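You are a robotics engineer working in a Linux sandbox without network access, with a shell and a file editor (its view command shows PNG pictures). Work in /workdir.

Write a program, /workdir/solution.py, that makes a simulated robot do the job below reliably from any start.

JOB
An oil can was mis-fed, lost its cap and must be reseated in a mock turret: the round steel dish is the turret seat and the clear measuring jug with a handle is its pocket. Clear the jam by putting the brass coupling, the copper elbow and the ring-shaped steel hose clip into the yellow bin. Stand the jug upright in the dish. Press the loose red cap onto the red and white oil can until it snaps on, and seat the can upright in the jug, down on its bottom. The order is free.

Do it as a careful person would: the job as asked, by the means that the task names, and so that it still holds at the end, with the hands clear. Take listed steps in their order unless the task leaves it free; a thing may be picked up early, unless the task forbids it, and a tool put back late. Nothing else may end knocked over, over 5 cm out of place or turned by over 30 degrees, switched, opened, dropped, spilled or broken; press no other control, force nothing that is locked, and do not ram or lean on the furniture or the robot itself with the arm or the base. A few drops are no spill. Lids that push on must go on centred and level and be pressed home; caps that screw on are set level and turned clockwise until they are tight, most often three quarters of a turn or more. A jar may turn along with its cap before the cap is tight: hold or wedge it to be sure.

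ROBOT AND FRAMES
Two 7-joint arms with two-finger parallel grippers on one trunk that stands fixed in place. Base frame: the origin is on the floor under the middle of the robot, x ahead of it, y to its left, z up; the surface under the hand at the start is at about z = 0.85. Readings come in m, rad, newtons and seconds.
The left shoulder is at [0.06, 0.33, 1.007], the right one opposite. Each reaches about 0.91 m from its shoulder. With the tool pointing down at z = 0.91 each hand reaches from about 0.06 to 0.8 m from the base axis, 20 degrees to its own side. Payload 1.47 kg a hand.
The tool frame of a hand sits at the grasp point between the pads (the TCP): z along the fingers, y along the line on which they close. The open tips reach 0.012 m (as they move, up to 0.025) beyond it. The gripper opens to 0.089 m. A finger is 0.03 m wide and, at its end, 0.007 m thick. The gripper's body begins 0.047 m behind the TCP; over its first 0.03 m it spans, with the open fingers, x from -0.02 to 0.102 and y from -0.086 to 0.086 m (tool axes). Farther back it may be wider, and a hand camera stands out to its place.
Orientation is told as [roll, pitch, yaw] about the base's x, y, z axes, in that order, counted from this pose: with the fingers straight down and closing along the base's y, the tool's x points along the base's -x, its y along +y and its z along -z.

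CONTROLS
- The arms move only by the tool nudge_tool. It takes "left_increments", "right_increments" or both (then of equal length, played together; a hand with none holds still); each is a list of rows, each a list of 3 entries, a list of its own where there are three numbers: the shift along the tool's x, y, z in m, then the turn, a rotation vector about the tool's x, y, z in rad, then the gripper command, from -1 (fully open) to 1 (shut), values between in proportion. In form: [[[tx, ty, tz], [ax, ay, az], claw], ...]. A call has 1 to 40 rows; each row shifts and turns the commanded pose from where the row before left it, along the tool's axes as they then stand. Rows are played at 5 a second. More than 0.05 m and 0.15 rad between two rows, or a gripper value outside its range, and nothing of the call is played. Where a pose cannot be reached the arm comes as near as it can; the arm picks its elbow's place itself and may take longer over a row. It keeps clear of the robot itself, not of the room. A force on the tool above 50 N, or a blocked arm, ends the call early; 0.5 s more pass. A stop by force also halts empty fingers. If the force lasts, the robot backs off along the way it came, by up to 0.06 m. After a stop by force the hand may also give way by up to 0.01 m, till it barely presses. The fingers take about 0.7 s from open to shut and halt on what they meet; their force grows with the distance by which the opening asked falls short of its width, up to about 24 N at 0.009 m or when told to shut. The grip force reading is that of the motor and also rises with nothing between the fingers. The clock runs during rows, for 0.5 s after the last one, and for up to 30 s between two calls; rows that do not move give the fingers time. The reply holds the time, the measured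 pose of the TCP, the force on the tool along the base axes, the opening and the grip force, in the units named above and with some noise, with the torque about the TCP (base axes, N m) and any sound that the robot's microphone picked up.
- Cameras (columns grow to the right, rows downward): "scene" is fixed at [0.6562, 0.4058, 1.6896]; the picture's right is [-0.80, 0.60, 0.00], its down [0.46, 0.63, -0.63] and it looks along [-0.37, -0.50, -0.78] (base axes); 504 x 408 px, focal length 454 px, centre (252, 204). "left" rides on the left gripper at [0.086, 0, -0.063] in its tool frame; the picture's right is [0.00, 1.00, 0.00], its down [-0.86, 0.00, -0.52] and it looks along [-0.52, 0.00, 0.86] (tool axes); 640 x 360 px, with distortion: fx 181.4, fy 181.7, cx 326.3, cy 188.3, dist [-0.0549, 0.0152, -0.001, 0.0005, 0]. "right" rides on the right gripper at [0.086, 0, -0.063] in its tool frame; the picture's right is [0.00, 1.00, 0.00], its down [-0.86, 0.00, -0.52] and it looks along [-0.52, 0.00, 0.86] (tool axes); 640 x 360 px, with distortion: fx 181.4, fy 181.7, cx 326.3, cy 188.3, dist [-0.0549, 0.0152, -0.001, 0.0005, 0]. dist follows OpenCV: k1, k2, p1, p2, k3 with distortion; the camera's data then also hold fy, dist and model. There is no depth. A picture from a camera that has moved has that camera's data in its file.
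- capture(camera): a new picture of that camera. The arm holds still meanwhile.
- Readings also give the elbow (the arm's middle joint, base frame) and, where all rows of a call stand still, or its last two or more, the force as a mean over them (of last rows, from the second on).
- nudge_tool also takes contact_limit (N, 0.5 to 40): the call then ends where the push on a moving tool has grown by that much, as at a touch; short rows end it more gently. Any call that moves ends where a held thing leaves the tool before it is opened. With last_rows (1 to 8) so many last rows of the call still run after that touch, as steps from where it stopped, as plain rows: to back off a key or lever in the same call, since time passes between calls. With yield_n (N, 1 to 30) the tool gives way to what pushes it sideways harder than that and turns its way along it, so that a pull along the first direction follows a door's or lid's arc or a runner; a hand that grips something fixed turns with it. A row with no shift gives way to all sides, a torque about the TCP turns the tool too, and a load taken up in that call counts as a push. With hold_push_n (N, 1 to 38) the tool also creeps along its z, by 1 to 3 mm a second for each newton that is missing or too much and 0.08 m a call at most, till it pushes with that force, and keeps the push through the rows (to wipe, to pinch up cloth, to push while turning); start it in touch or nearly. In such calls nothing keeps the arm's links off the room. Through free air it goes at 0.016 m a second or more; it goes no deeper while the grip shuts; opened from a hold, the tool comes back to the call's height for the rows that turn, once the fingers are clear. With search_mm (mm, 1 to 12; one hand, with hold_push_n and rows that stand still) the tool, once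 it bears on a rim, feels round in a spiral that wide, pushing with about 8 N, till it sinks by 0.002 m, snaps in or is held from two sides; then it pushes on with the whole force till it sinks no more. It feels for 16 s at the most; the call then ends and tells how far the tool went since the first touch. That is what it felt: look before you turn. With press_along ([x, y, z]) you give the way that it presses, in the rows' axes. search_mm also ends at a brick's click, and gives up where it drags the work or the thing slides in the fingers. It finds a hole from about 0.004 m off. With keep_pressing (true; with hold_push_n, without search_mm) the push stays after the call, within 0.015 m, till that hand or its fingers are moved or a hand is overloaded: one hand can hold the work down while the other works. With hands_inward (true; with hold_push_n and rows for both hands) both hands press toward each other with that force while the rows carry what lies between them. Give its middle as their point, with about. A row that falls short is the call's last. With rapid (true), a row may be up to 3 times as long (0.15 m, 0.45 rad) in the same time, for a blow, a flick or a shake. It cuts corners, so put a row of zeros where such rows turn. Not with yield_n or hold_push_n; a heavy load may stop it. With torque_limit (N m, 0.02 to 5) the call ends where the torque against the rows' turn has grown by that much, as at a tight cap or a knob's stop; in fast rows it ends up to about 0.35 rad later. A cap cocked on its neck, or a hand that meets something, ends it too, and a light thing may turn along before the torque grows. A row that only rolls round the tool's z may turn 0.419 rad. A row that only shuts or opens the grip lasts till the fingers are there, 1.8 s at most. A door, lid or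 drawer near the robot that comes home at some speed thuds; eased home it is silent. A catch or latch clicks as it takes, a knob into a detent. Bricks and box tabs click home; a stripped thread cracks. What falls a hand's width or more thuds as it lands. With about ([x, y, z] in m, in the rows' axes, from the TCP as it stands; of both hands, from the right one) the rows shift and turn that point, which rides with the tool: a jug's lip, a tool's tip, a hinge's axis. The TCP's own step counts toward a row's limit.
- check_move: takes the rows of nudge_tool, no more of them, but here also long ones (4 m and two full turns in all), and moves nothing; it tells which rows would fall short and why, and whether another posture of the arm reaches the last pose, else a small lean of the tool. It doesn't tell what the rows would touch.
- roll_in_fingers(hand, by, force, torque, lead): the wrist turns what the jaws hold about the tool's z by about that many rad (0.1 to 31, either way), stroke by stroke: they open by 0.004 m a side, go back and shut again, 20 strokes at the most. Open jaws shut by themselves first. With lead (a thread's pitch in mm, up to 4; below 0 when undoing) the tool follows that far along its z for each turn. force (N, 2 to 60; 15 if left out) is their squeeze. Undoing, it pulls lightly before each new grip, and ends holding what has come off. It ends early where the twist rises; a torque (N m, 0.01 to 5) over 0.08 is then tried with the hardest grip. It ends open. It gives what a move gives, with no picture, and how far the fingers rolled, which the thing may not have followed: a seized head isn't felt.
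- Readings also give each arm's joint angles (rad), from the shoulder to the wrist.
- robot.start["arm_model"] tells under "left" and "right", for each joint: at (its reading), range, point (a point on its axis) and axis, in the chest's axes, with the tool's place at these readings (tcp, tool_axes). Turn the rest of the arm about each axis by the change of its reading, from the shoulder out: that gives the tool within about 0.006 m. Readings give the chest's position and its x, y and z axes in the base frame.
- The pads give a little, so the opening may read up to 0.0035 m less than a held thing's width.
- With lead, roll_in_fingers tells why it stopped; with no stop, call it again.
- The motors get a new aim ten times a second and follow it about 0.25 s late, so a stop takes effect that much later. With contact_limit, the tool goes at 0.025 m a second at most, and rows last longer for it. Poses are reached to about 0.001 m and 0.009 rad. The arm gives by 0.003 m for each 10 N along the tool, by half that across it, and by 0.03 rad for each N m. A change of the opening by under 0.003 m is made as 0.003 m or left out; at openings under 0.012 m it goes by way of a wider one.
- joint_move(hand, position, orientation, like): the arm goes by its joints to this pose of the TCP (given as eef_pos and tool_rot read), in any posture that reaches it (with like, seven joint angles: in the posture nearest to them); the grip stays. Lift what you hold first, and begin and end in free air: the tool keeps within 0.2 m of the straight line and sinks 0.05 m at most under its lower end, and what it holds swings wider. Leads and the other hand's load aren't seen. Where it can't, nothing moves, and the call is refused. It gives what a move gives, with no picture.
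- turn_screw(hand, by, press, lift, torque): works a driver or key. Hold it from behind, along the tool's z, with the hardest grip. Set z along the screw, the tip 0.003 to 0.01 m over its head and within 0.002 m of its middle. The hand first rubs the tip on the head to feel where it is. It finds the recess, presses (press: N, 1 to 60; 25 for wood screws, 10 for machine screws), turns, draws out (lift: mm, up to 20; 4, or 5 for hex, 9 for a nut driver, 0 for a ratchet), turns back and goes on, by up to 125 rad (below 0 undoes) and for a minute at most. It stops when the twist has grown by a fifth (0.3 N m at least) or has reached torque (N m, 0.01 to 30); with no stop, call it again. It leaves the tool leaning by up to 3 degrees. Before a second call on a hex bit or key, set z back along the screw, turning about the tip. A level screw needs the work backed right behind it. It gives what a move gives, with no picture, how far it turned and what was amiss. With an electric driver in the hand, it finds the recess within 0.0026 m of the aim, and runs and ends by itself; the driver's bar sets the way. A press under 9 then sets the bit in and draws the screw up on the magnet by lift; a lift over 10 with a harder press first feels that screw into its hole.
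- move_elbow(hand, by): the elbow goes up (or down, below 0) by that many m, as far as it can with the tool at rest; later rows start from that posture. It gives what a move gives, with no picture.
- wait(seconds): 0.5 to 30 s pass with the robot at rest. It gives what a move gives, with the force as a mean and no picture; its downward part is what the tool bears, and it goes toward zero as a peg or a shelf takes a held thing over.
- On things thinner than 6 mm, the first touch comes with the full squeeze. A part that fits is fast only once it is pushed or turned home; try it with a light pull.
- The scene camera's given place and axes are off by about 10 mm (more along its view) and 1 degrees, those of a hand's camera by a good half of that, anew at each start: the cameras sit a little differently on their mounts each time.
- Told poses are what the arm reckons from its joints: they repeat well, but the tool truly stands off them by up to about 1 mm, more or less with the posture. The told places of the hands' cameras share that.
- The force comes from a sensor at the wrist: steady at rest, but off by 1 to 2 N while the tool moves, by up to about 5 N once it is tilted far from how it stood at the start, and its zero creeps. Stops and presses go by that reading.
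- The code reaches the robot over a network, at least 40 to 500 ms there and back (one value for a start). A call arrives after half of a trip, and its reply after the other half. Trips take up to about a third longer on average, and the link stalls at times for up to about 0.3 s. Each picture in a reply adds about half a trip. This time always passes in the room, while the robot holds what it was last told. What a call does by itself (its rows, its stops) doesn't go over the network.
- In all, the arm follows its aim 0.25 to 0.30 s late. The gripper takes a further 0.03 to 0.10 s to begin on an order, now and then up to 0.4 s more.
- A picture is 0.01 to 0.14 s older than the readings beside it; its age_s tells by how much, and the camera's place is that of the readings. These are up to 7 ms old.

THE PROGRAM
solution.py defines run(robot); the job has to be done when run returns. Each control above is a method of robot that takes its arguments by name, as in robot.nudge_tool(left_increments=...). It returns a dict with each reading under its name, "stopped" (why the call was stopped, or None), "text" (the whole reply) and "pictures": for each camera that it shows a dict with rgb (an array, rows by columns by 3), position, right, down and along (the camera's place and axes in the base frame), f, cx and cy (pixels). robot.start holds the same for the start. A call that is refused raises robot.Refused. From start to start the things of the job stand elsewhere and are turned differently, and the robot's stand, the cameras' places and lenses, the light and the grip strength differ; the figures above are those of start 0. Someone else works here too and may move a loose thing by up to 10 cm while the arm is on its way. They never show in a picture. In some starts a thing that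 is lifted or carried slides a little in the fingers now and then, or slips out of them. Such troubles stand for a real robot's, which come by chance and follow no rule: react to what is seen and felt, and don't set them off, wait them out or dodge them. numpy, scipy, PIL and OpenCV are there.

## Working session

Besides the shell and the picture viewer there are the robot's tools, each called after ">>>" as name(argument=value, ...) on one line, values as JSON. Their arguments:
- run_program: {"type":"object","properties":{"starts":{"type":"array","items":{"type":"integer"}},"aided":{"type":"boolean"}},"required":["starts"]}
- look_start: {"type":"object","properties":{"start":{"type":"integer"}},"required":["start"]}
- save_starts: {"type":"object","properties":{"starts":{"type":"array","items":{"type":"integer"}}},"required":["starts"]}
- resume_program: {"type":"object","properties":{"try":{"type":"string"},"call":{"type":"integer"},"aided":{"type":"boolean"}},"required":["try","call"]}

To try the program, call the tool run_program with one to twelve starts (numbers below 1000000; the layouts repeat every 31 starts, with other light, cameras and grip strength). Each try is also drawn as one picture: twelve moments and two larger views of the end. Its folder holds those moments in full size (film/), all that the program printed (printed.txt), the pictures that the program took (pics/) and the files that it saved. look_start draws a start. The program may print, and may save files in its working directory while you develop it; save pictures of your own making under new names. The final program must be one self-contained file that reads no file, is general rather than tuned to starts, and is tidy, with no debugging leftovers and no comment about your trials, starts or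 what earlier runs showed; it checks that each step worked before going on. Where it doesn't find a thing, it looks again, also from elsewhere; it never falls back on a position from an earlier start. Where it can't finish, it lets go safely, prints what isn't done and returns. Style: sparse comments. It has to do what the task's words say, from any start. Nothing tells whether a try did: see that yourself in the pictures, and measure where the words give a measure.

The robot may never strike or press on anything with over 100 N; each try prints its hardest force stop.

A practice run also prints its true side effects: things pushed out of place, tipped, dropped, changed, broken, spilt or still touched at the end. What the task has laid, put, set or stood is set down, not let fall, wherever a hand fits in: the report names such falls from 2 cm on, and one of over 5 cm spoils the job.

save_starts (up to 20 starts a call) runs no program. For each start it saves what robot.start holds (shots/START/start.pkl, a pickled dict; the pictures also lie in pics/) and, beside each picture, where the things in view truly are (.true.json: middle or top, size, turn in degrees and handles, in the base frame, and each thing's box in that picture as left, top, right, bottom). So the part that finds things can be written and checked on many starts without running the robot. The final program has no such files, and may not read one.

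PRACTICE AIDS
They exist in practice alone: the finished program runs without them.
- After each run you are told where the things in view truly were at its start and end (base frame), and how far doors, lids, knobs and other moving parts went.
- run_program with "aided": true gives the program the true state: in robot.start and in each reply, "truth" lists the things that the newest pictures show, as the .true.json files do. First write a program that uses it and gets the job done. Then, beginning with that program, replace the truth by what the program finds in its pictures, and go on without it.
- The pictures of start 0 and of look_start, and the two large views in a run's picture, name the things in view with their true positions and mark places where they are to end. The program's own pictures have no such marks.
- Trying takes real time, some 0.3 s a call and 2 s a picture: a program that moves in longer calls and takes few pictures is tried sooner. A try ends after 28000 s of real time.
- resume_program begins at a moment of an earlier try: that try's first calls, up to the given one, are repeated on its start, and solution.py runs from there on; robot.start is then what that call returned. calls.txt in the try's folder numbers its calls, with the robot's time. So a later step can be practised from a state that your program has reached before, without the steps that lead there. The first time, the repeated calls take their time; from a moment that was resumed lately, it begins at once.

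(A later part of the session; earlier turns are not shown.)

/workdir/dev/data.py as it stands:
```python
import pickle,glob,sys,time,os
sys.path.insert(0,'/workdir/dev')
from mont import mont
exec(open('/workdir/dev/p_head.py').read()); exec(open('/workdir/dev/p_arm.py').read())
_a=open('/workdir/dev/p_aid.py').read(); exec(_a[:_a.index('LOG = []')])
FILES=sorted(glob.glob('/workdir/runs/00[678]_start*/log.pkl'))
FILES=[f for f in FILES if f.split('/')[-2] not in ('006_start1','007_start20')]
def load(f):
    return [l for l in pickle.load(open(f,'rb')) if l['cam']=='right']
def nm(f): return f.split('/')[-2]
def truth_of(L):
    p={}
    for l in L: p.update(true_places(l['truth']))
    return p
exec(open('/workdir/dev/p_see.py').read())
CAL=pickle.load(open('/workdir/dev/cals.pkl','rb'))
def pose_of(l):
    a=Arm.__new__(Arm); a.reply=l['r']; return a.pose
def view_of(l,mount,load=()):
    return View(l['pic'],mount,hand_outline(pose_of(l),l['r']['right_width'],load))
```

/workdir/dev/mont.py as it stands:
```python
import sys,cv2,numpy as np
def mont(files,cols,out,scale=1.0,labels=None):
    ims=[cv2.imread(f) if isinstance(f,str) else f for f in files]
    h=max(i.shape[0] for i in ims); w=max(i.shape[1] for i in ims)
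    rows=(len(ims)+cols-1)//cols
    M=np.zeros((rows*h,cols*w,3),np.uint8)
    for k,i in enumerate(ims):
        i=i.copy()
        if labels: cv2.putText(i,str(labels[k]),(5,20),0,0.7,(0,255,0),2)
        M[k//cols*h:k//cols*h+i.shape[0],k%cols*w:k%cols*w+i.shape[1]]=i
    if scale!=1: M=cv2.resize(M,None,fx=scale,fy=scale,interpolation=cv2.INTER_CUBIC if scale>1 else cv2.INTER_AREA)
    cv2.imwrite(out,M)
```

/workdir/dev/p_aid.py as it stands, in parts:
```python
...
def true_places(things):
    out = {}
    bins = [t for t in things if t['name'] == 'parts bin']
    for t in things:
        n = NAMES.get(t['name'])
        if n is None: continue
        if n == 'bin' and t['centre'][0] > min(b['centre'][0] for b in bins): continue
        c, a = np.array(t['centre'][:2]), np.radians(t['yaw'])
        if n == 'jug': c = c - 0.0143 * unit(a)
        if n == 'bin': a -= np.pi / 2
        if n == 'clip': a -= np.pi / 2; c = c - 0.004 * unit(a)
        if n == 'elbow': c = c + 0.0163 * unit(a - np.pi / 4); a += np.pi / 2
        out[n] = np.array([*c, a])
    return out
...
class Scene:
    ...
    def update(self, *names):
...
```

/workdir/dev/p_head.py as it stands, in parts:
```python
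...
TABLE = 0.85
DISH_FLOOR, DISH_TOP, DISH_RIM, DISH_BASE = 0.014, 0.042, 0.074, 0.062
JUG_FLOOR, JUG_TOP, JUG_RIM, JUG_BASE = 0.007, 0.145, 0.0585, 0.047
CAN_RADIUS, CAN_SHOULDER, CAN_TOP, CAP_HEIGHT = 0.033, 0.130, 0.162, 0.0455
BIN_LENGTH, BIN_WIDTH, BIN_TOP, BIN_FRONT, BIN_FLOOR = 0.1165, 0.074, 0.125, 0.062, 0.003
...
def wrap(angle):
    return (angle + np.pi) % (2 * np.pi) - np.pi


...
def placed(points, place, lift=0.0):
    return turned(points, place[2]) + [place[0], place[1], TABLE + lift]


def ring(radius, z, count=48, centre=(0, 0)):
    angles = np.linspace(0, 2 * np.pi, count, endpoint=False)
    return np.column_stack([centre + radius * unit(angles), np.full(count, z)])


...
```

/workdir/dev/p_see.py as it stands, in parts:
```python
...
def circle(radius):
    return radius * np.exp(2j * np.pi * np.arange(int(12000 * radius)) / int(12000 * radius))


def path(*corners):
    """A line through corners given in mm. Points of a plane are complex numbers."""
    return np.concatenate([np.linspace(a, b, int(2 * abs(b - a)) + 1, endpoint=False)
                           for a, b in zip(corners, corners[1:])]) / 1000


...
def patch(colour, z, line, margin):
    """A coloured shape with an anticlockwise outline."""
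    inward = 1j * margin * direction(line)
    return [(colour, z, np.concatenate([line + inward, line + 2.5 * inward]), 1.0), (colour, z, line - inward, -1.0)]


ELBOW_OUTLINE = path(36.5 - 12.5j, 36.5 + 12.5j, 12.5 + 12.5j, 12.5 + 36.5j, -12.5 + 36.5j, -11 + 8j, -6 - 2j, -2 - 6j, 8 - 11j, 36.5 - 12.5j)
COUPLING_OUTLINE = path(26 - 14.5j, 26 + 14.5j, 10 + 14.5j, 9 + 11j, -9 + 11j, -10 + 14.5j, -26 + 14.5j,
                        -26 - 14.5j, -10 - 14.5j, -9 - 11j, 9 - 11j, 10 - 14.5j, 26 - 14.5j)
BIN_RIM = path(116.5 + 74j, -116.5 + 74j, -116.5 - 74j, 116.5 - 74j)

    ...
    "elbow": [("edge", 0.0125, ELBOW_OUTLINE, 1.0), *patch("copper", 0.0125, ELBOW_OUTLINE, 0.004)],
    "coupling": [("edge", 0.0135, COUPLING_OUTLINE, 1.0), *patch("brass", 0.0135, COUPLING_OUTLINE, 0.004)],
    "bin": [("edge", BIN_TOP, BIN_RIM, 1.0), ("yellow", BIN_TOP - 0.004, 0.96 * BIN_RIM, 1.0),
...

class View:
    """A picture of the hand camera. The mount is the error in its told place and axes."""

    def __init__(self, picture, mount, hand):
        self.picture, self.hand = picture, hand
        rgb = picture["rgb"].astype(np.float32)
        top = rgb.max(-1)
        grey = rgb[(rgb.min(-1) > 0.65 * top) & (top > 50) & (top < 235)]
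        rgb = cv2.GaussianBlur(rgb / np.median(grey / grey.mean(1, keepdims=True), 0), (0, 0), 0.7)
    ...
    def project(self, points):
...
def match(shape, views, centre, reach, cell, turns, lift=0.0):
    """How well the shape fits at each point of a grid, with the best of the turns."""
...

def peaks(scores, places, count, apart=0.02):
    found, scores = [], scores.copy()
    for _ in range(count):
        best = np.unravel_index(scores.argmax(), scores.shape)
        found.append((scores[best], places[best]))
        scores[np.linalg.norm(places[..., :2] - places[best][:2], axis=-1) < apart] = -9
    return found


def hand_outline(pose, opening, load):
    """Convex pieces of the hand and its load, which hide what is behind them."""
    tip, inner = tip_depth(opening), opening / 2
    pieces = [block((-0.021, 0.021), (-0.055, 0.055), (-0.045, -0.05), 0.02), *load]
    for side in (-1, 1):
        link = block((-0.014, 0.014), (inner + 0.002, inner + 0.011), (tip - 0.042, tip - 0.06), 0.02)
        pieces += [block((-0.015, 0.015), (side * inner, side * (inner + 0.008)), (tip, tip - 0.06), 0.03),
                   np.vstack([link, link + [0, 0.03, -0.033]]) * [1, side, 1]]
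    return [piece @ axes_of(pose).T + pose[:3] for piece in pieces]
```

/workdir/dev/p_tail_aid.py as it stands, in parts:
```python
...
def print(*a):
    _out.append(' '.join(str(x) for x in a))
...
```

View /workdir/dev/m1.png

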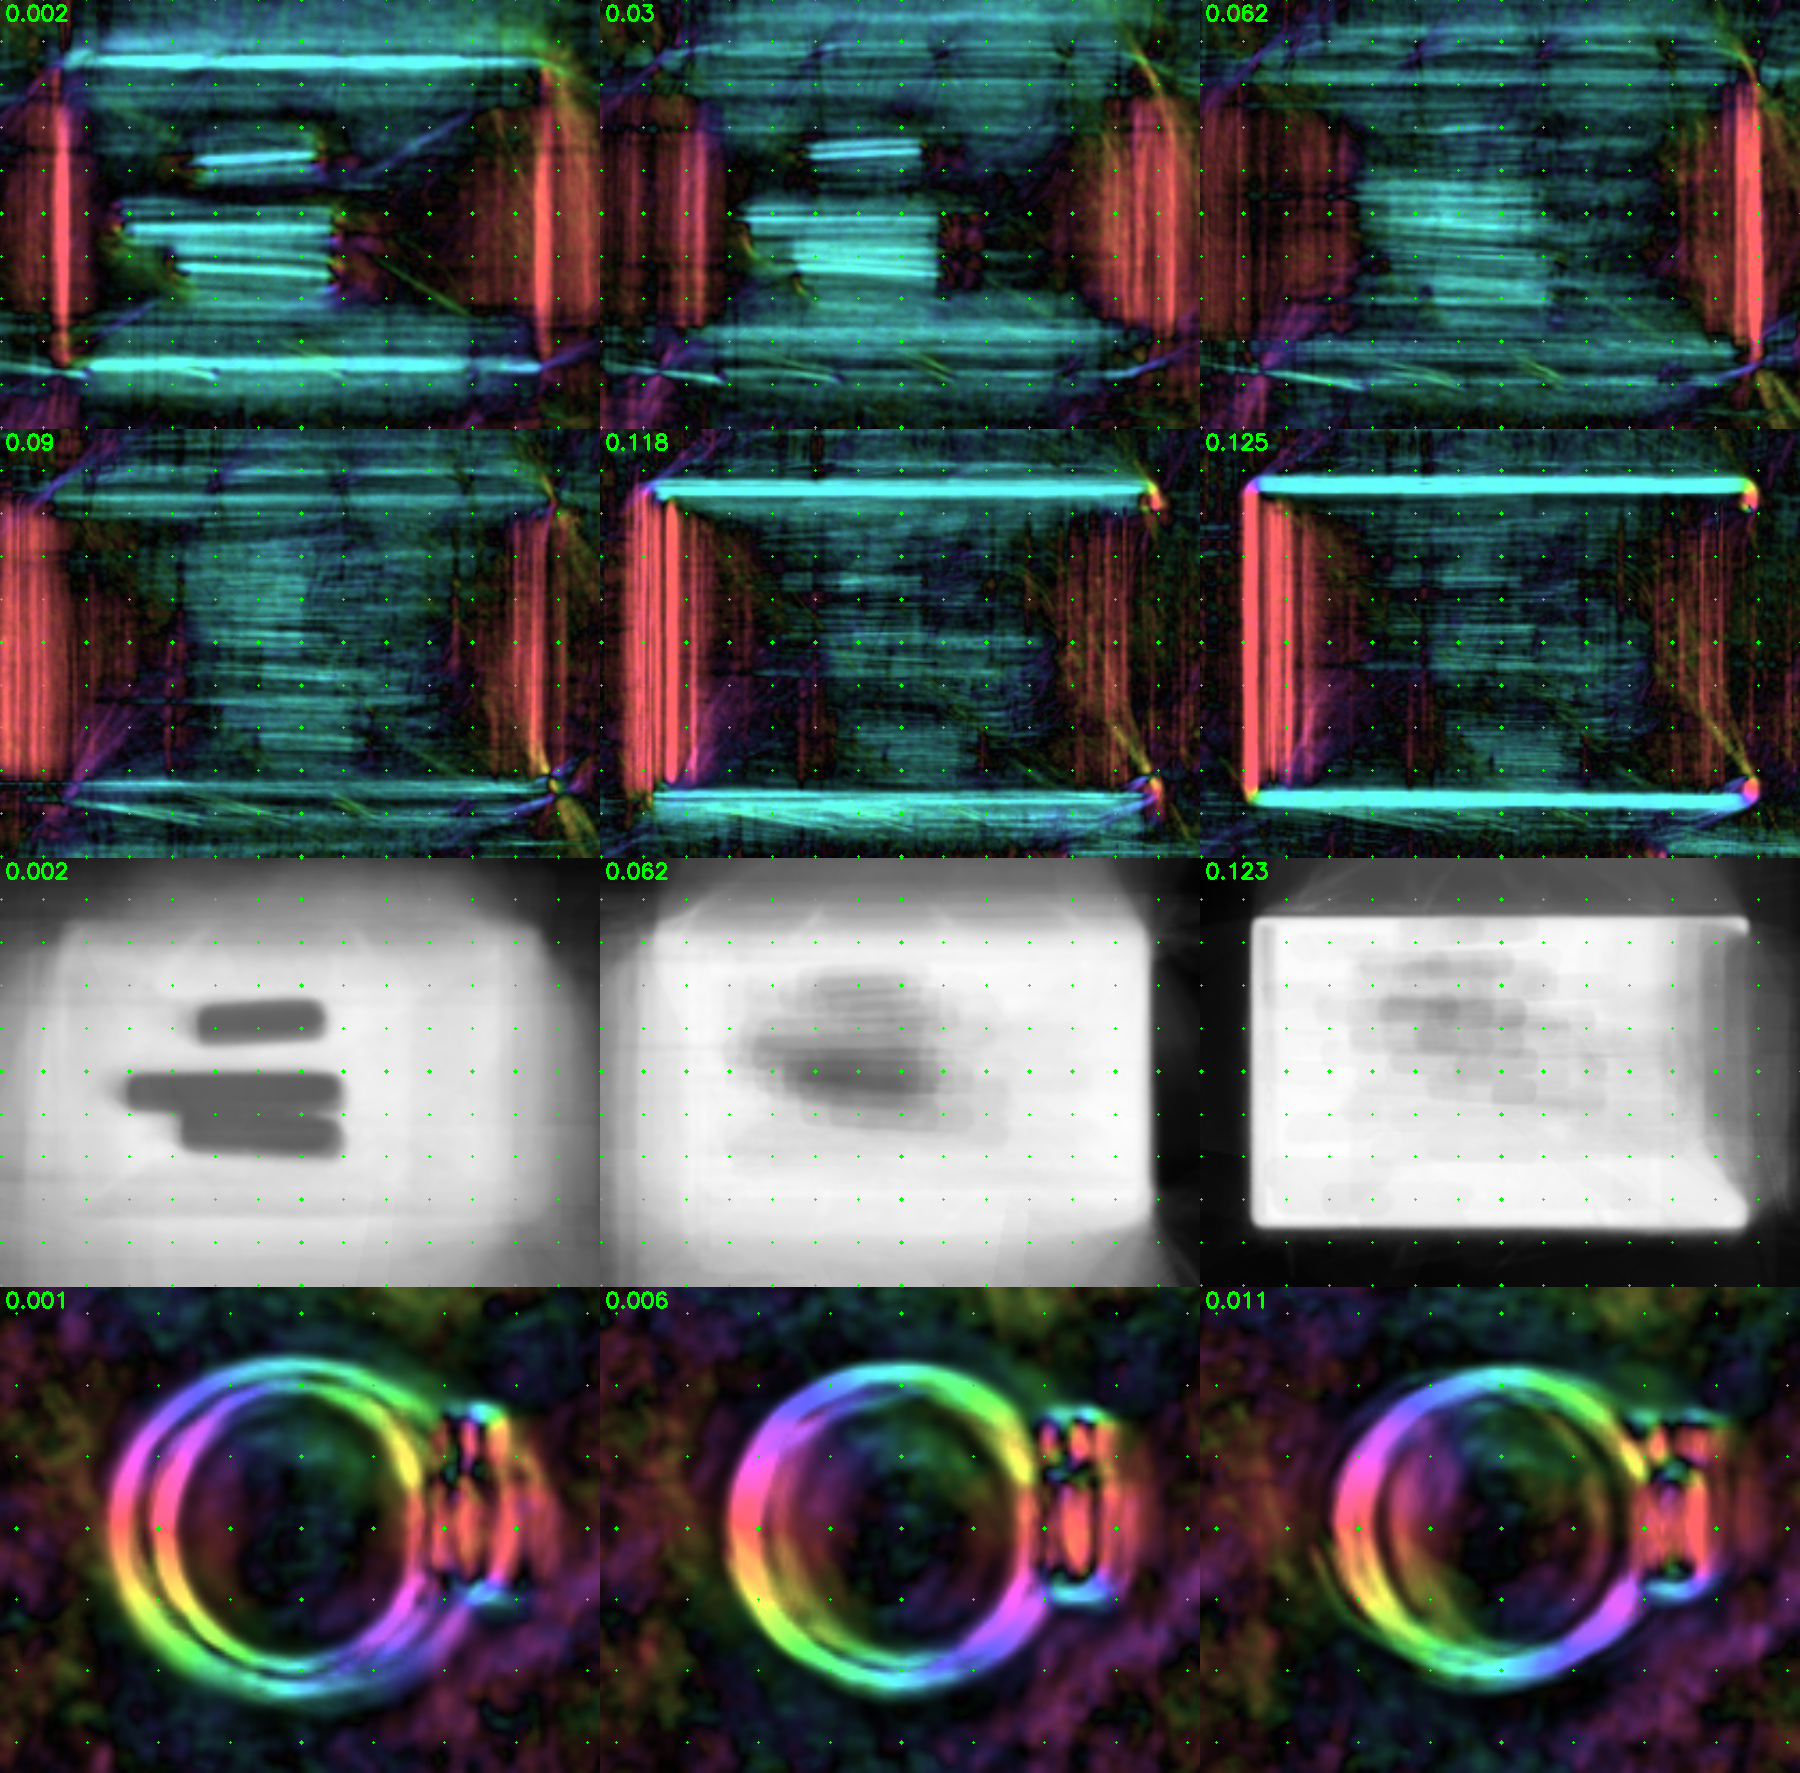

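```bash
cd /workdir/dev; python3 - <<'EOF'
s=open('p_see.py').read()
a=s.index('BIN_RIM ='); b=s.index('class View')
s=s[:a]+'''BIN_END, BIN_SIDE = path(-70j, 70j), path(-112, 112)
JUG_LIP = circle(JUG_RIM) * (1 + 0.2 * np.exp(-(np.angle(-circle(JUG_RIM)) / 0.3) ** 2))
HANDLE_BAR = 0.65 * circle(0.012).real + 1j * circle(0.012).imag

# What a thing looks like, as level lines: edge or colour, height, line, weight.
SHAPES = {
    "cap": patch("red", 0.03, circle(CAN_RADIUS + 0.002), 0.009),
    "dish": [("edge", DISH_TOP, circle(DISH_RIM), 1), ("edge", 0.013, circle(0.0635), 1)],
    "bin": [*[("edge", z, BIN_SIDE + side * half, 0.5) for side in (-1j, 1j) for z, half in ((BIN_TOP, BIN_WIDTH), (0.002, 0.0705))],
            *[("yellow", BIN_TOP, BIN_SIDE + side * half, weight) for side in (-1j, 1j) for half, weight in ((0.068, 0.7), (0.08, -0.3))],
            ("edge", BIN_TOP, BIN_END - BIN_LENGTH, 0.5), ("edge", BIN_TOP, BIN_END + BIN_LENGTH, -0.4),
            ("edge", BIN_FRONT, BIN_END + BIN_LENGTH, 0.5), ("edge", BIN_FRONT, BIN_END - BIN_LENGTH, -0.2),
            ("yellow", BIN_TOP, BIN_END - 0.11, 0.5), ("yellow", BIN_TOP, BIN_END - 0.123, -0.3),
            ("yellow", BIN_FRONT, BIN_END + 0.11, 0.5), ("yellow", BIN_FRONT, BIN_END + 0.123, -0.3)],
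    "jug": [("edge", JUG_TOP, JUG_LIP, 1.5), ("edge", 0.001, circle(JUG_BASE), 1),
            ("edge", 0.133, path(62 + 10.5j, 92 + 10.5j, 99 + 4j, 99 - 4j, 92 - 10.5j, 62 - 10.5j), 0.4),
            *[("edge", z, middle + size * HANDLE_BAR, 0.2) for z, middle, size in ((0.03, 0.0935, 0.85), (0.06, 0.094, 1), (0.09, 0.096, 1.05))]],
    "can": [("edge", 0.126, circle(0.032), 1.2), ("edge", 0.15, circle(0.013), 0.4), ("edge", 0.16, circle(0.008), 0.5),
            *[("edge", z, circle(0.0335), 0.4) for z in (0.003, 0.06, 0.1)]],
    "beaker": [("edge", 0.097, circle(0.0345), 1), ("edge", 0.003, circle(0.033), 0.4)],
    "clip": [("edge", 0.009, circle(0.0208), 1), ("edge", 0.003, circle(0.0225), 0.4), ("edge", 0.003, circle(0.0187), 0.4),
             ("edge", 0.009, path(21 + 12j, 29 + 12j, 29 - 12j, 21 - 12j), 0.3), ("edge", 0.003, circle(0.012), -0.4),
             ("copper", 0.003, circle(0.012), -0.3), ("copper", 0.003, circle(0.04), 0.3)],
    "elbow": [("edge", 0.0125, ELBOW_OUTLINE, 1), *patch("copper", 0.0125, ELBOW_OUTLINE, 0.004)],
    "coupling": [("edge", 0.0135, COUPLING_OUTLINE, 1), *patch("brass", 0.0135, COUPLING_OUTLINE, 0.004)],
}
# The turns tried first, in degrees, and the finer ones added to the best.
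TURNS = {"bin": (range(0, 360, 6), [*range(-4, 5), *range(176, 185)]), "jug": ([0], range(0, 360, 4)),
         "clip": ([0], range(0, 360, 10)), "elbow": (range(0, 360, 15), range(-14, 15, 2)),
         "coupling": (range(0, 180, 15), range(-14, 15, 2))}


'''+s[b:]
a=s.index('def peaks'); b=s.index('def hand_outline')
s=s[:a]+'''def candidates(name, views, centre, reach, lift, count=3, allowed=None):
    """The best fits near a point, each as (score, place)."""
    rough, fine = (np.radians(turns) for turns in TURNS.get(name, ([0], [0])))
    cell = 0.002 if name == "bin" else 0.001
    scores, places = match(SHAPES[name], views, centre, reach, 2 * cell, rough, lift)
    if allowed:
        scores[~allowed(places[..., :2])] = -1
    found = []
    for _ in range(count):
        seed = places[np.unravel_index(scores.argmax(), scores.shape)]
        scores[np.linalg.norm(places[..., :2] - seed[:2], axis=-1) < 0.025] = -1
        close_scores, close = match(SHAPES[name], views, seed[:2], 6 * cell, cell, seed[2] + fine, lift)
        best = np.unravel_index(close_scores.argmax(), close_scores.shape)
        weights = np.maximum(close_scores - 0.9 * close_scores[best], 0) + 1e-9
        found.append((close_scores[best], np.array([*np.average(close[..., :2].reshape(-1, 2), 0, weights.ravel()), close[best][2]])))
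    return sorted(found, key=lambda fit: -fit[0])


'''+s[b:]
open('p_see.py','w').write(s)
h=open('p_head.py').read()
h=h.replace("0.014, 0.042, 0.074, 0.062","0.014, 0.042, 0.0745, 0.062").replace("0.007, 0.145, 0.0585, 0.047","0.004, 0.145, 0.0595, 0.0495")
open('p_head.py','w').write(h)
EOF
sed -i 's/c = c - 0.004 \* unit(a)/c = c - 0.0046 * unit(a)/' p_aid.py
cat > t2.py <<'EOF'
from data import *
names=sys.argv[1].split(','); mode=sys.argv[2]
def report(n,pk,T):
    if n not in T: return '%s ? %s %.2f/%.2f'%(n,np.round(pk[0][1][:2],2),pk[0][0],pk[1][0])
    e=pk[0][1]-T[n]; k=2 if n=='coupling' else 1
    other=[p[0] for p in pk[1:] if np.linalg.norm(p[1][:2]-pk[0][1][:2])>0.015]+[0]
    bad=np.hypot(*e[:2])>0.006 or n in TURNS and abs(wrap(e[2]*k))/k>0.35
    return '%s %4.1f %4.1f%s %.2f/%.2f%s'%(n[:4],e[0]*1000,e[1]*1000,'%4d'%np.degrees(wrap(e[2]*k)/k) if n in TURNS else '',pk[0][0],other[0],'!!' if bad else '  ')
for f in FILES:
    L=load(f); out=[]; t=time.time()
    if mode=='s':
        V=[view_of(l,CAL[nm(f)]) for l in L[:6]]; T=truth_of(L[::-1]); T.update(truth_of(L[:6]))
    for n in names:
        lift=DISH_FLOOR if n in('elbow','coupling') else 0
        if mode=='s': pk=candidates(n,V,(0.53,-0.17),(0.32,0.55),lift)
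        else:
            i=[i for i,l in enumerate(L) if l['tag']==n][0]; l=L[i]; T=truth_of(L[:i+1]); p=pose_of(l)
            ld=[(np.vstack([ring(0.034,-0.02),ring(0.034,0.03)]))] if n=='can' else []
            pk=candidates(n,[view_of(l,CAL[nm(f)],ld)],T[n][:2]+[0.0113,-0.0076],0.12,lift)
        out.append(report(n,pk,T))
    print(nm(f)[9:].ljust(3),*out,'%.1fs'%(time.time()-t),flush=True)
EOF
(python3 t2.py can,clip,jug,beaker s > o1.txt &) ; python3 t2.py bin,elbow,coupling,dish s; sleep 20; cat o1.txt
```

```text
0   bin  1.4  0.9   0 0.58/0.41   elbo  0.3 -0.7   0 0.58/0.31   coup -1.1  0.1   1 0.51/0.18   dish -0.2 -0.0 1.17/0.37   2.1s
14  bin  1.0 -0.2   0 0.57/0.37   elbo  0.7 -5.0  -4 0.51/0.31   coup -1.2 -2.8  -1 0.40/0.21   dish  0.4 -1.4 1.09/0.35   2.1s
2   bin -0.8  0.5   0 0.64/0.48   elbo -0.5  1.5   3 0.43/0.27   coup -0.7  0.2   1 0.48/0.19   dish -0.8 -0.0 0.99/0.38   2.1s
1   bin  0.9 -1.6   0 0.62/0.42   elbo  0.5 -0.2   2 0.53/0.28   coup -0.2 -1.0   0 0.45/0.23   dish  0.2 -0.6 1.21/0.35   2.1s
10  bin  0.7 -1.1   0 0.51/0.33   elbo  0.4 -2.2   1 0.52/0.29   coup -0.2 -1.2  -1 0.49/0.22   dish  0.6 -1.8 1.24/0.34   2.2s
12  bin -2.1  0.3   0 0.44/0.25   elbo  0.2  0.0   0 0.57/0.31   coup -0.7 -0.2   0 0.51/0.23   dish -0.4  0.1 1.28/0.34   2.2s
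3   bin -1.0  0.2   0 0.65/0.37   elbo  0.3  0.8  -2 0.49/0.26   coup  0.3  0.7   1 0.43/0.20   dish -0.6  0.0 1.24/0.37   2.2s
4   bin  0.2  0.0   0 0.54/0.39   elbo  0.3 -1.8   0 0.56/0.31   coup  0.0 -0.8   0 0.55/0.21   dish -0.2 -0.6 1.22/0.36   2.2s
6   bin  1.5  2.6   0 0.60/0.42   elbo  0.5  1.8   0 0.50/0.28   coup  0.8  1.7   0 0.49/0.18   dish  0.1  1.5 1.17/0.36   2.2s
8   bin  1.6  3.9   0 0.54/0.38   elbo  1.6 -1.1   0 0.56/0.27   coup  0.6 -0.6   1 0.59/0.22   dish  1.2 -0.5 1.28/0.41   2.2s
20  bin  0.9 -0.4   0 0.56/0.43   elbo  1.0 -1.9   2 0.55/0.31   coup -0.1 -2.3   0 0.48/0.19   dish  0.3 -0.2 1.15/0.32   2.4s
38  bin  0.5 -0.2   0 0.67/0.42   elbo -0.0  0.1   0 0.48/0.24   coup  0.6 -1.1   1 0.43/0.19   dish -0.2 -0.7 1.16/0.37   2.3s
39  bin  1.2  3.0   0 0.51/0.32   elbo  0.8 -1.3  -3 0.56/0.29   coup  0.2 -0.2   1 0.60/0.21   dish  0.9 -0.3 1.21/0.36   2.5s
40  bin -0.1  0.5   0 0.72/0.47   elbo  0.0  1.2   0 0.55/0.27   coup  0.0 -0.1  -1 0.50/0.21   dish -0.5  0.5 1.16/0.39   2.9s
42  bin  0.8 -0.9   0 0.75/0.55   elbo  1.8 -2.0   3 0.50/0.29   coup  0.8 -1.2  -1 0.52/0.20   dish  1.0 -1.0 1.17/0.36   2.7s
44  bin  0.1  1.4   0 0.70/0.51   elbo  0.4 -1.3   0 0.52/0.33   coup -0.5 -0.8  -1 0.49/0.21   dish  0.2  1.0 1.09/0.34   2.4s
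46  bin  1.4  1.8   0 0.51/0.41   elbo  1.0 -0.0   2 0.52/0.28   coup -0.2  0.5   0 0.50/0.21   dish  0.2  0.3 1.13/0.34   2.5s
47  bin  0.3  1.0   0 0.68/0.44   elbo  0.2  0.9   0 0.55/0.30   coup -0.4  0.6   2 0.50/0.18   dish -0.1  0.2 1.30/0.42   2.3s
48  bin -0.4 -0.4   0 0.63/0.44   elbo -0.4 -2.3   0 0.56/0.32   coup -0.6 -1.5   0 0.51/0.20   dish -0.2 -1.3 1.37/0.36   2.4s
49  bin  1.2  0.7   0 0.69/0.54   elbo  1.0 -0.5   2 0.63/0.29   coup  0.3 -1.6   1 0.46/0.20   dish  1.2  0.3 1.21/0.33   2.4s
0   can -0.1 -0.3 0.85/0.30   clip -0.0  0.5   6 0.46/0.41   jug -0.0  0.6   0 0.85/0.27   beak  0.1  0.8 0.76/0.44   4.1s
14  can  0.3 -1.9 0.59/0.21   clip 62.5 735.5  73 0.38/0.31!! jug  1.5 -0.2   0 0.82/0.21   beak -682.3 68.6 0.35/0.34!! 4.0s
2   can -0.0  0.0 0.82/0.36   clip 31.7 330.8  26 0.40/0.38!! jug -1.1  0.3   0 0.92/0.21   beak  2.1  1.7 0.75/0.43   4.2s
1   can  0.4  0.5 0.94/0.32   clip  1.1 -0.8   5 0.42/0.39   jug -0.5 -0.4   2 0.88/0.19   beak  2.6  0.5 0.61/0.41   4.2s
10  can  0.6  0.2 1.01/0.38   clip 89.9 437.7-101 0.35/0.30!! jug  0.7  0.7  -1 0.87/0.23   beak  4.5  0.3 0.87/0.45   4.1s
12  can -0.3 -0.6 0.57/0.27   clip -0.1  0.1   1 0.38/0.36   jug  0.3 -0.5  -2 0.73/0.21   beak  1.8 -0.5 0.59/0.42   4.4s
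3   can -0.7 -0.0 0.95/0.31   clip 33.5 156.9-171 0.39/0.38!! jug -0.8  0.4   1 0.84/0.24   beak -0.1 -1.9 0.57/0.43   4.5s
4   can  0.4 -0.3 0.76/0.30   clip  1.4 -0.8  18 0.38/0.33   jug -0.6  0.5   0 0.81/0.19   beak  0.4  0.0 0.56/0.38   5.2s
6   can -0.0  1.5 0.78/0.30   clip -4.9 464.6  34 0.44/0.39!! jug -1.1  3.2  -1 0.87/0.23   beak  2.8  2.9 0.70/0.47   4.5s
8   can  0.5  0.0 0.69/0.26   clip -60.6 444.8  15 0.34/0.33!! jug  1.0 -0.1   0 0.75/0.23   beak  2.2 -0.4 0.71/0.43   4.5s
20  can  1.4 -0.3 0.87/0.38   clip 77.3 407.4 134 0.33/0.31!! jug  0.8  0.7   0 0.72/0.24   beak -155.0 -6.1 0.56/0.51!! 4.6s
38  can  0.7 -0.4 0.75/0.32   clip  0.1  0.3   0 0.37/0.35   jug  1.6  0.5   0 0.83/0.24   beak -71.3 95.9 0.44/0.44!! 4.9s
39  can -0.2 -0.4 0.70/0.27   clip -231.7 334.1 -24 0.32/0.30!! jug  0.4 -0.3   0 0.66/0.20   beak -0.3  0.7 0.56/0.38   5.2s
40  can -0.6  0.5 0.95/0.40   clip -0.1  0.7   6 0.52/0.35   jug -0.4  2.1   0 0.89/0.22   beak  1.9 -1.2 0.51/0.46   6.6s
```

```bash
cd /workdir/dev; cat > t5.py <<'EOF'
from data import *
ims=[]
g=np.arange(-0.05,0.05,0.0007)
for f in FILES[:10]:
    L=load(f); V=[view_of(l,CAL[nm(f)]) for l in L[:6]]; T=truth_of(L[::-1]); T.update(truth_of(L[:6]))
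    pk=candidates('clip',V,(0.53,-0.17),(0.32,0.55),0)
    false=[p for s,p in pk if np.linalg.norm(p[:2]-T['clip'][:2])>0.01][0]
    for p in (T['clip'],false):
        P=placed(np.stack(np.broadcast_arrays(g[None,:],-g[:,None],0.006),-1),[p[0],p[1],0]).astype(np.float32)
        for v in V:
            ims.append(cv2.remap(v.picture['rgb'],v.project(P),None,cv2.INTER_CUBIC)[...,::-1].copy())
mont(ims,12,'m1.png',1.1)
EOF
python3 t5.py
```

```text
(no output)
```

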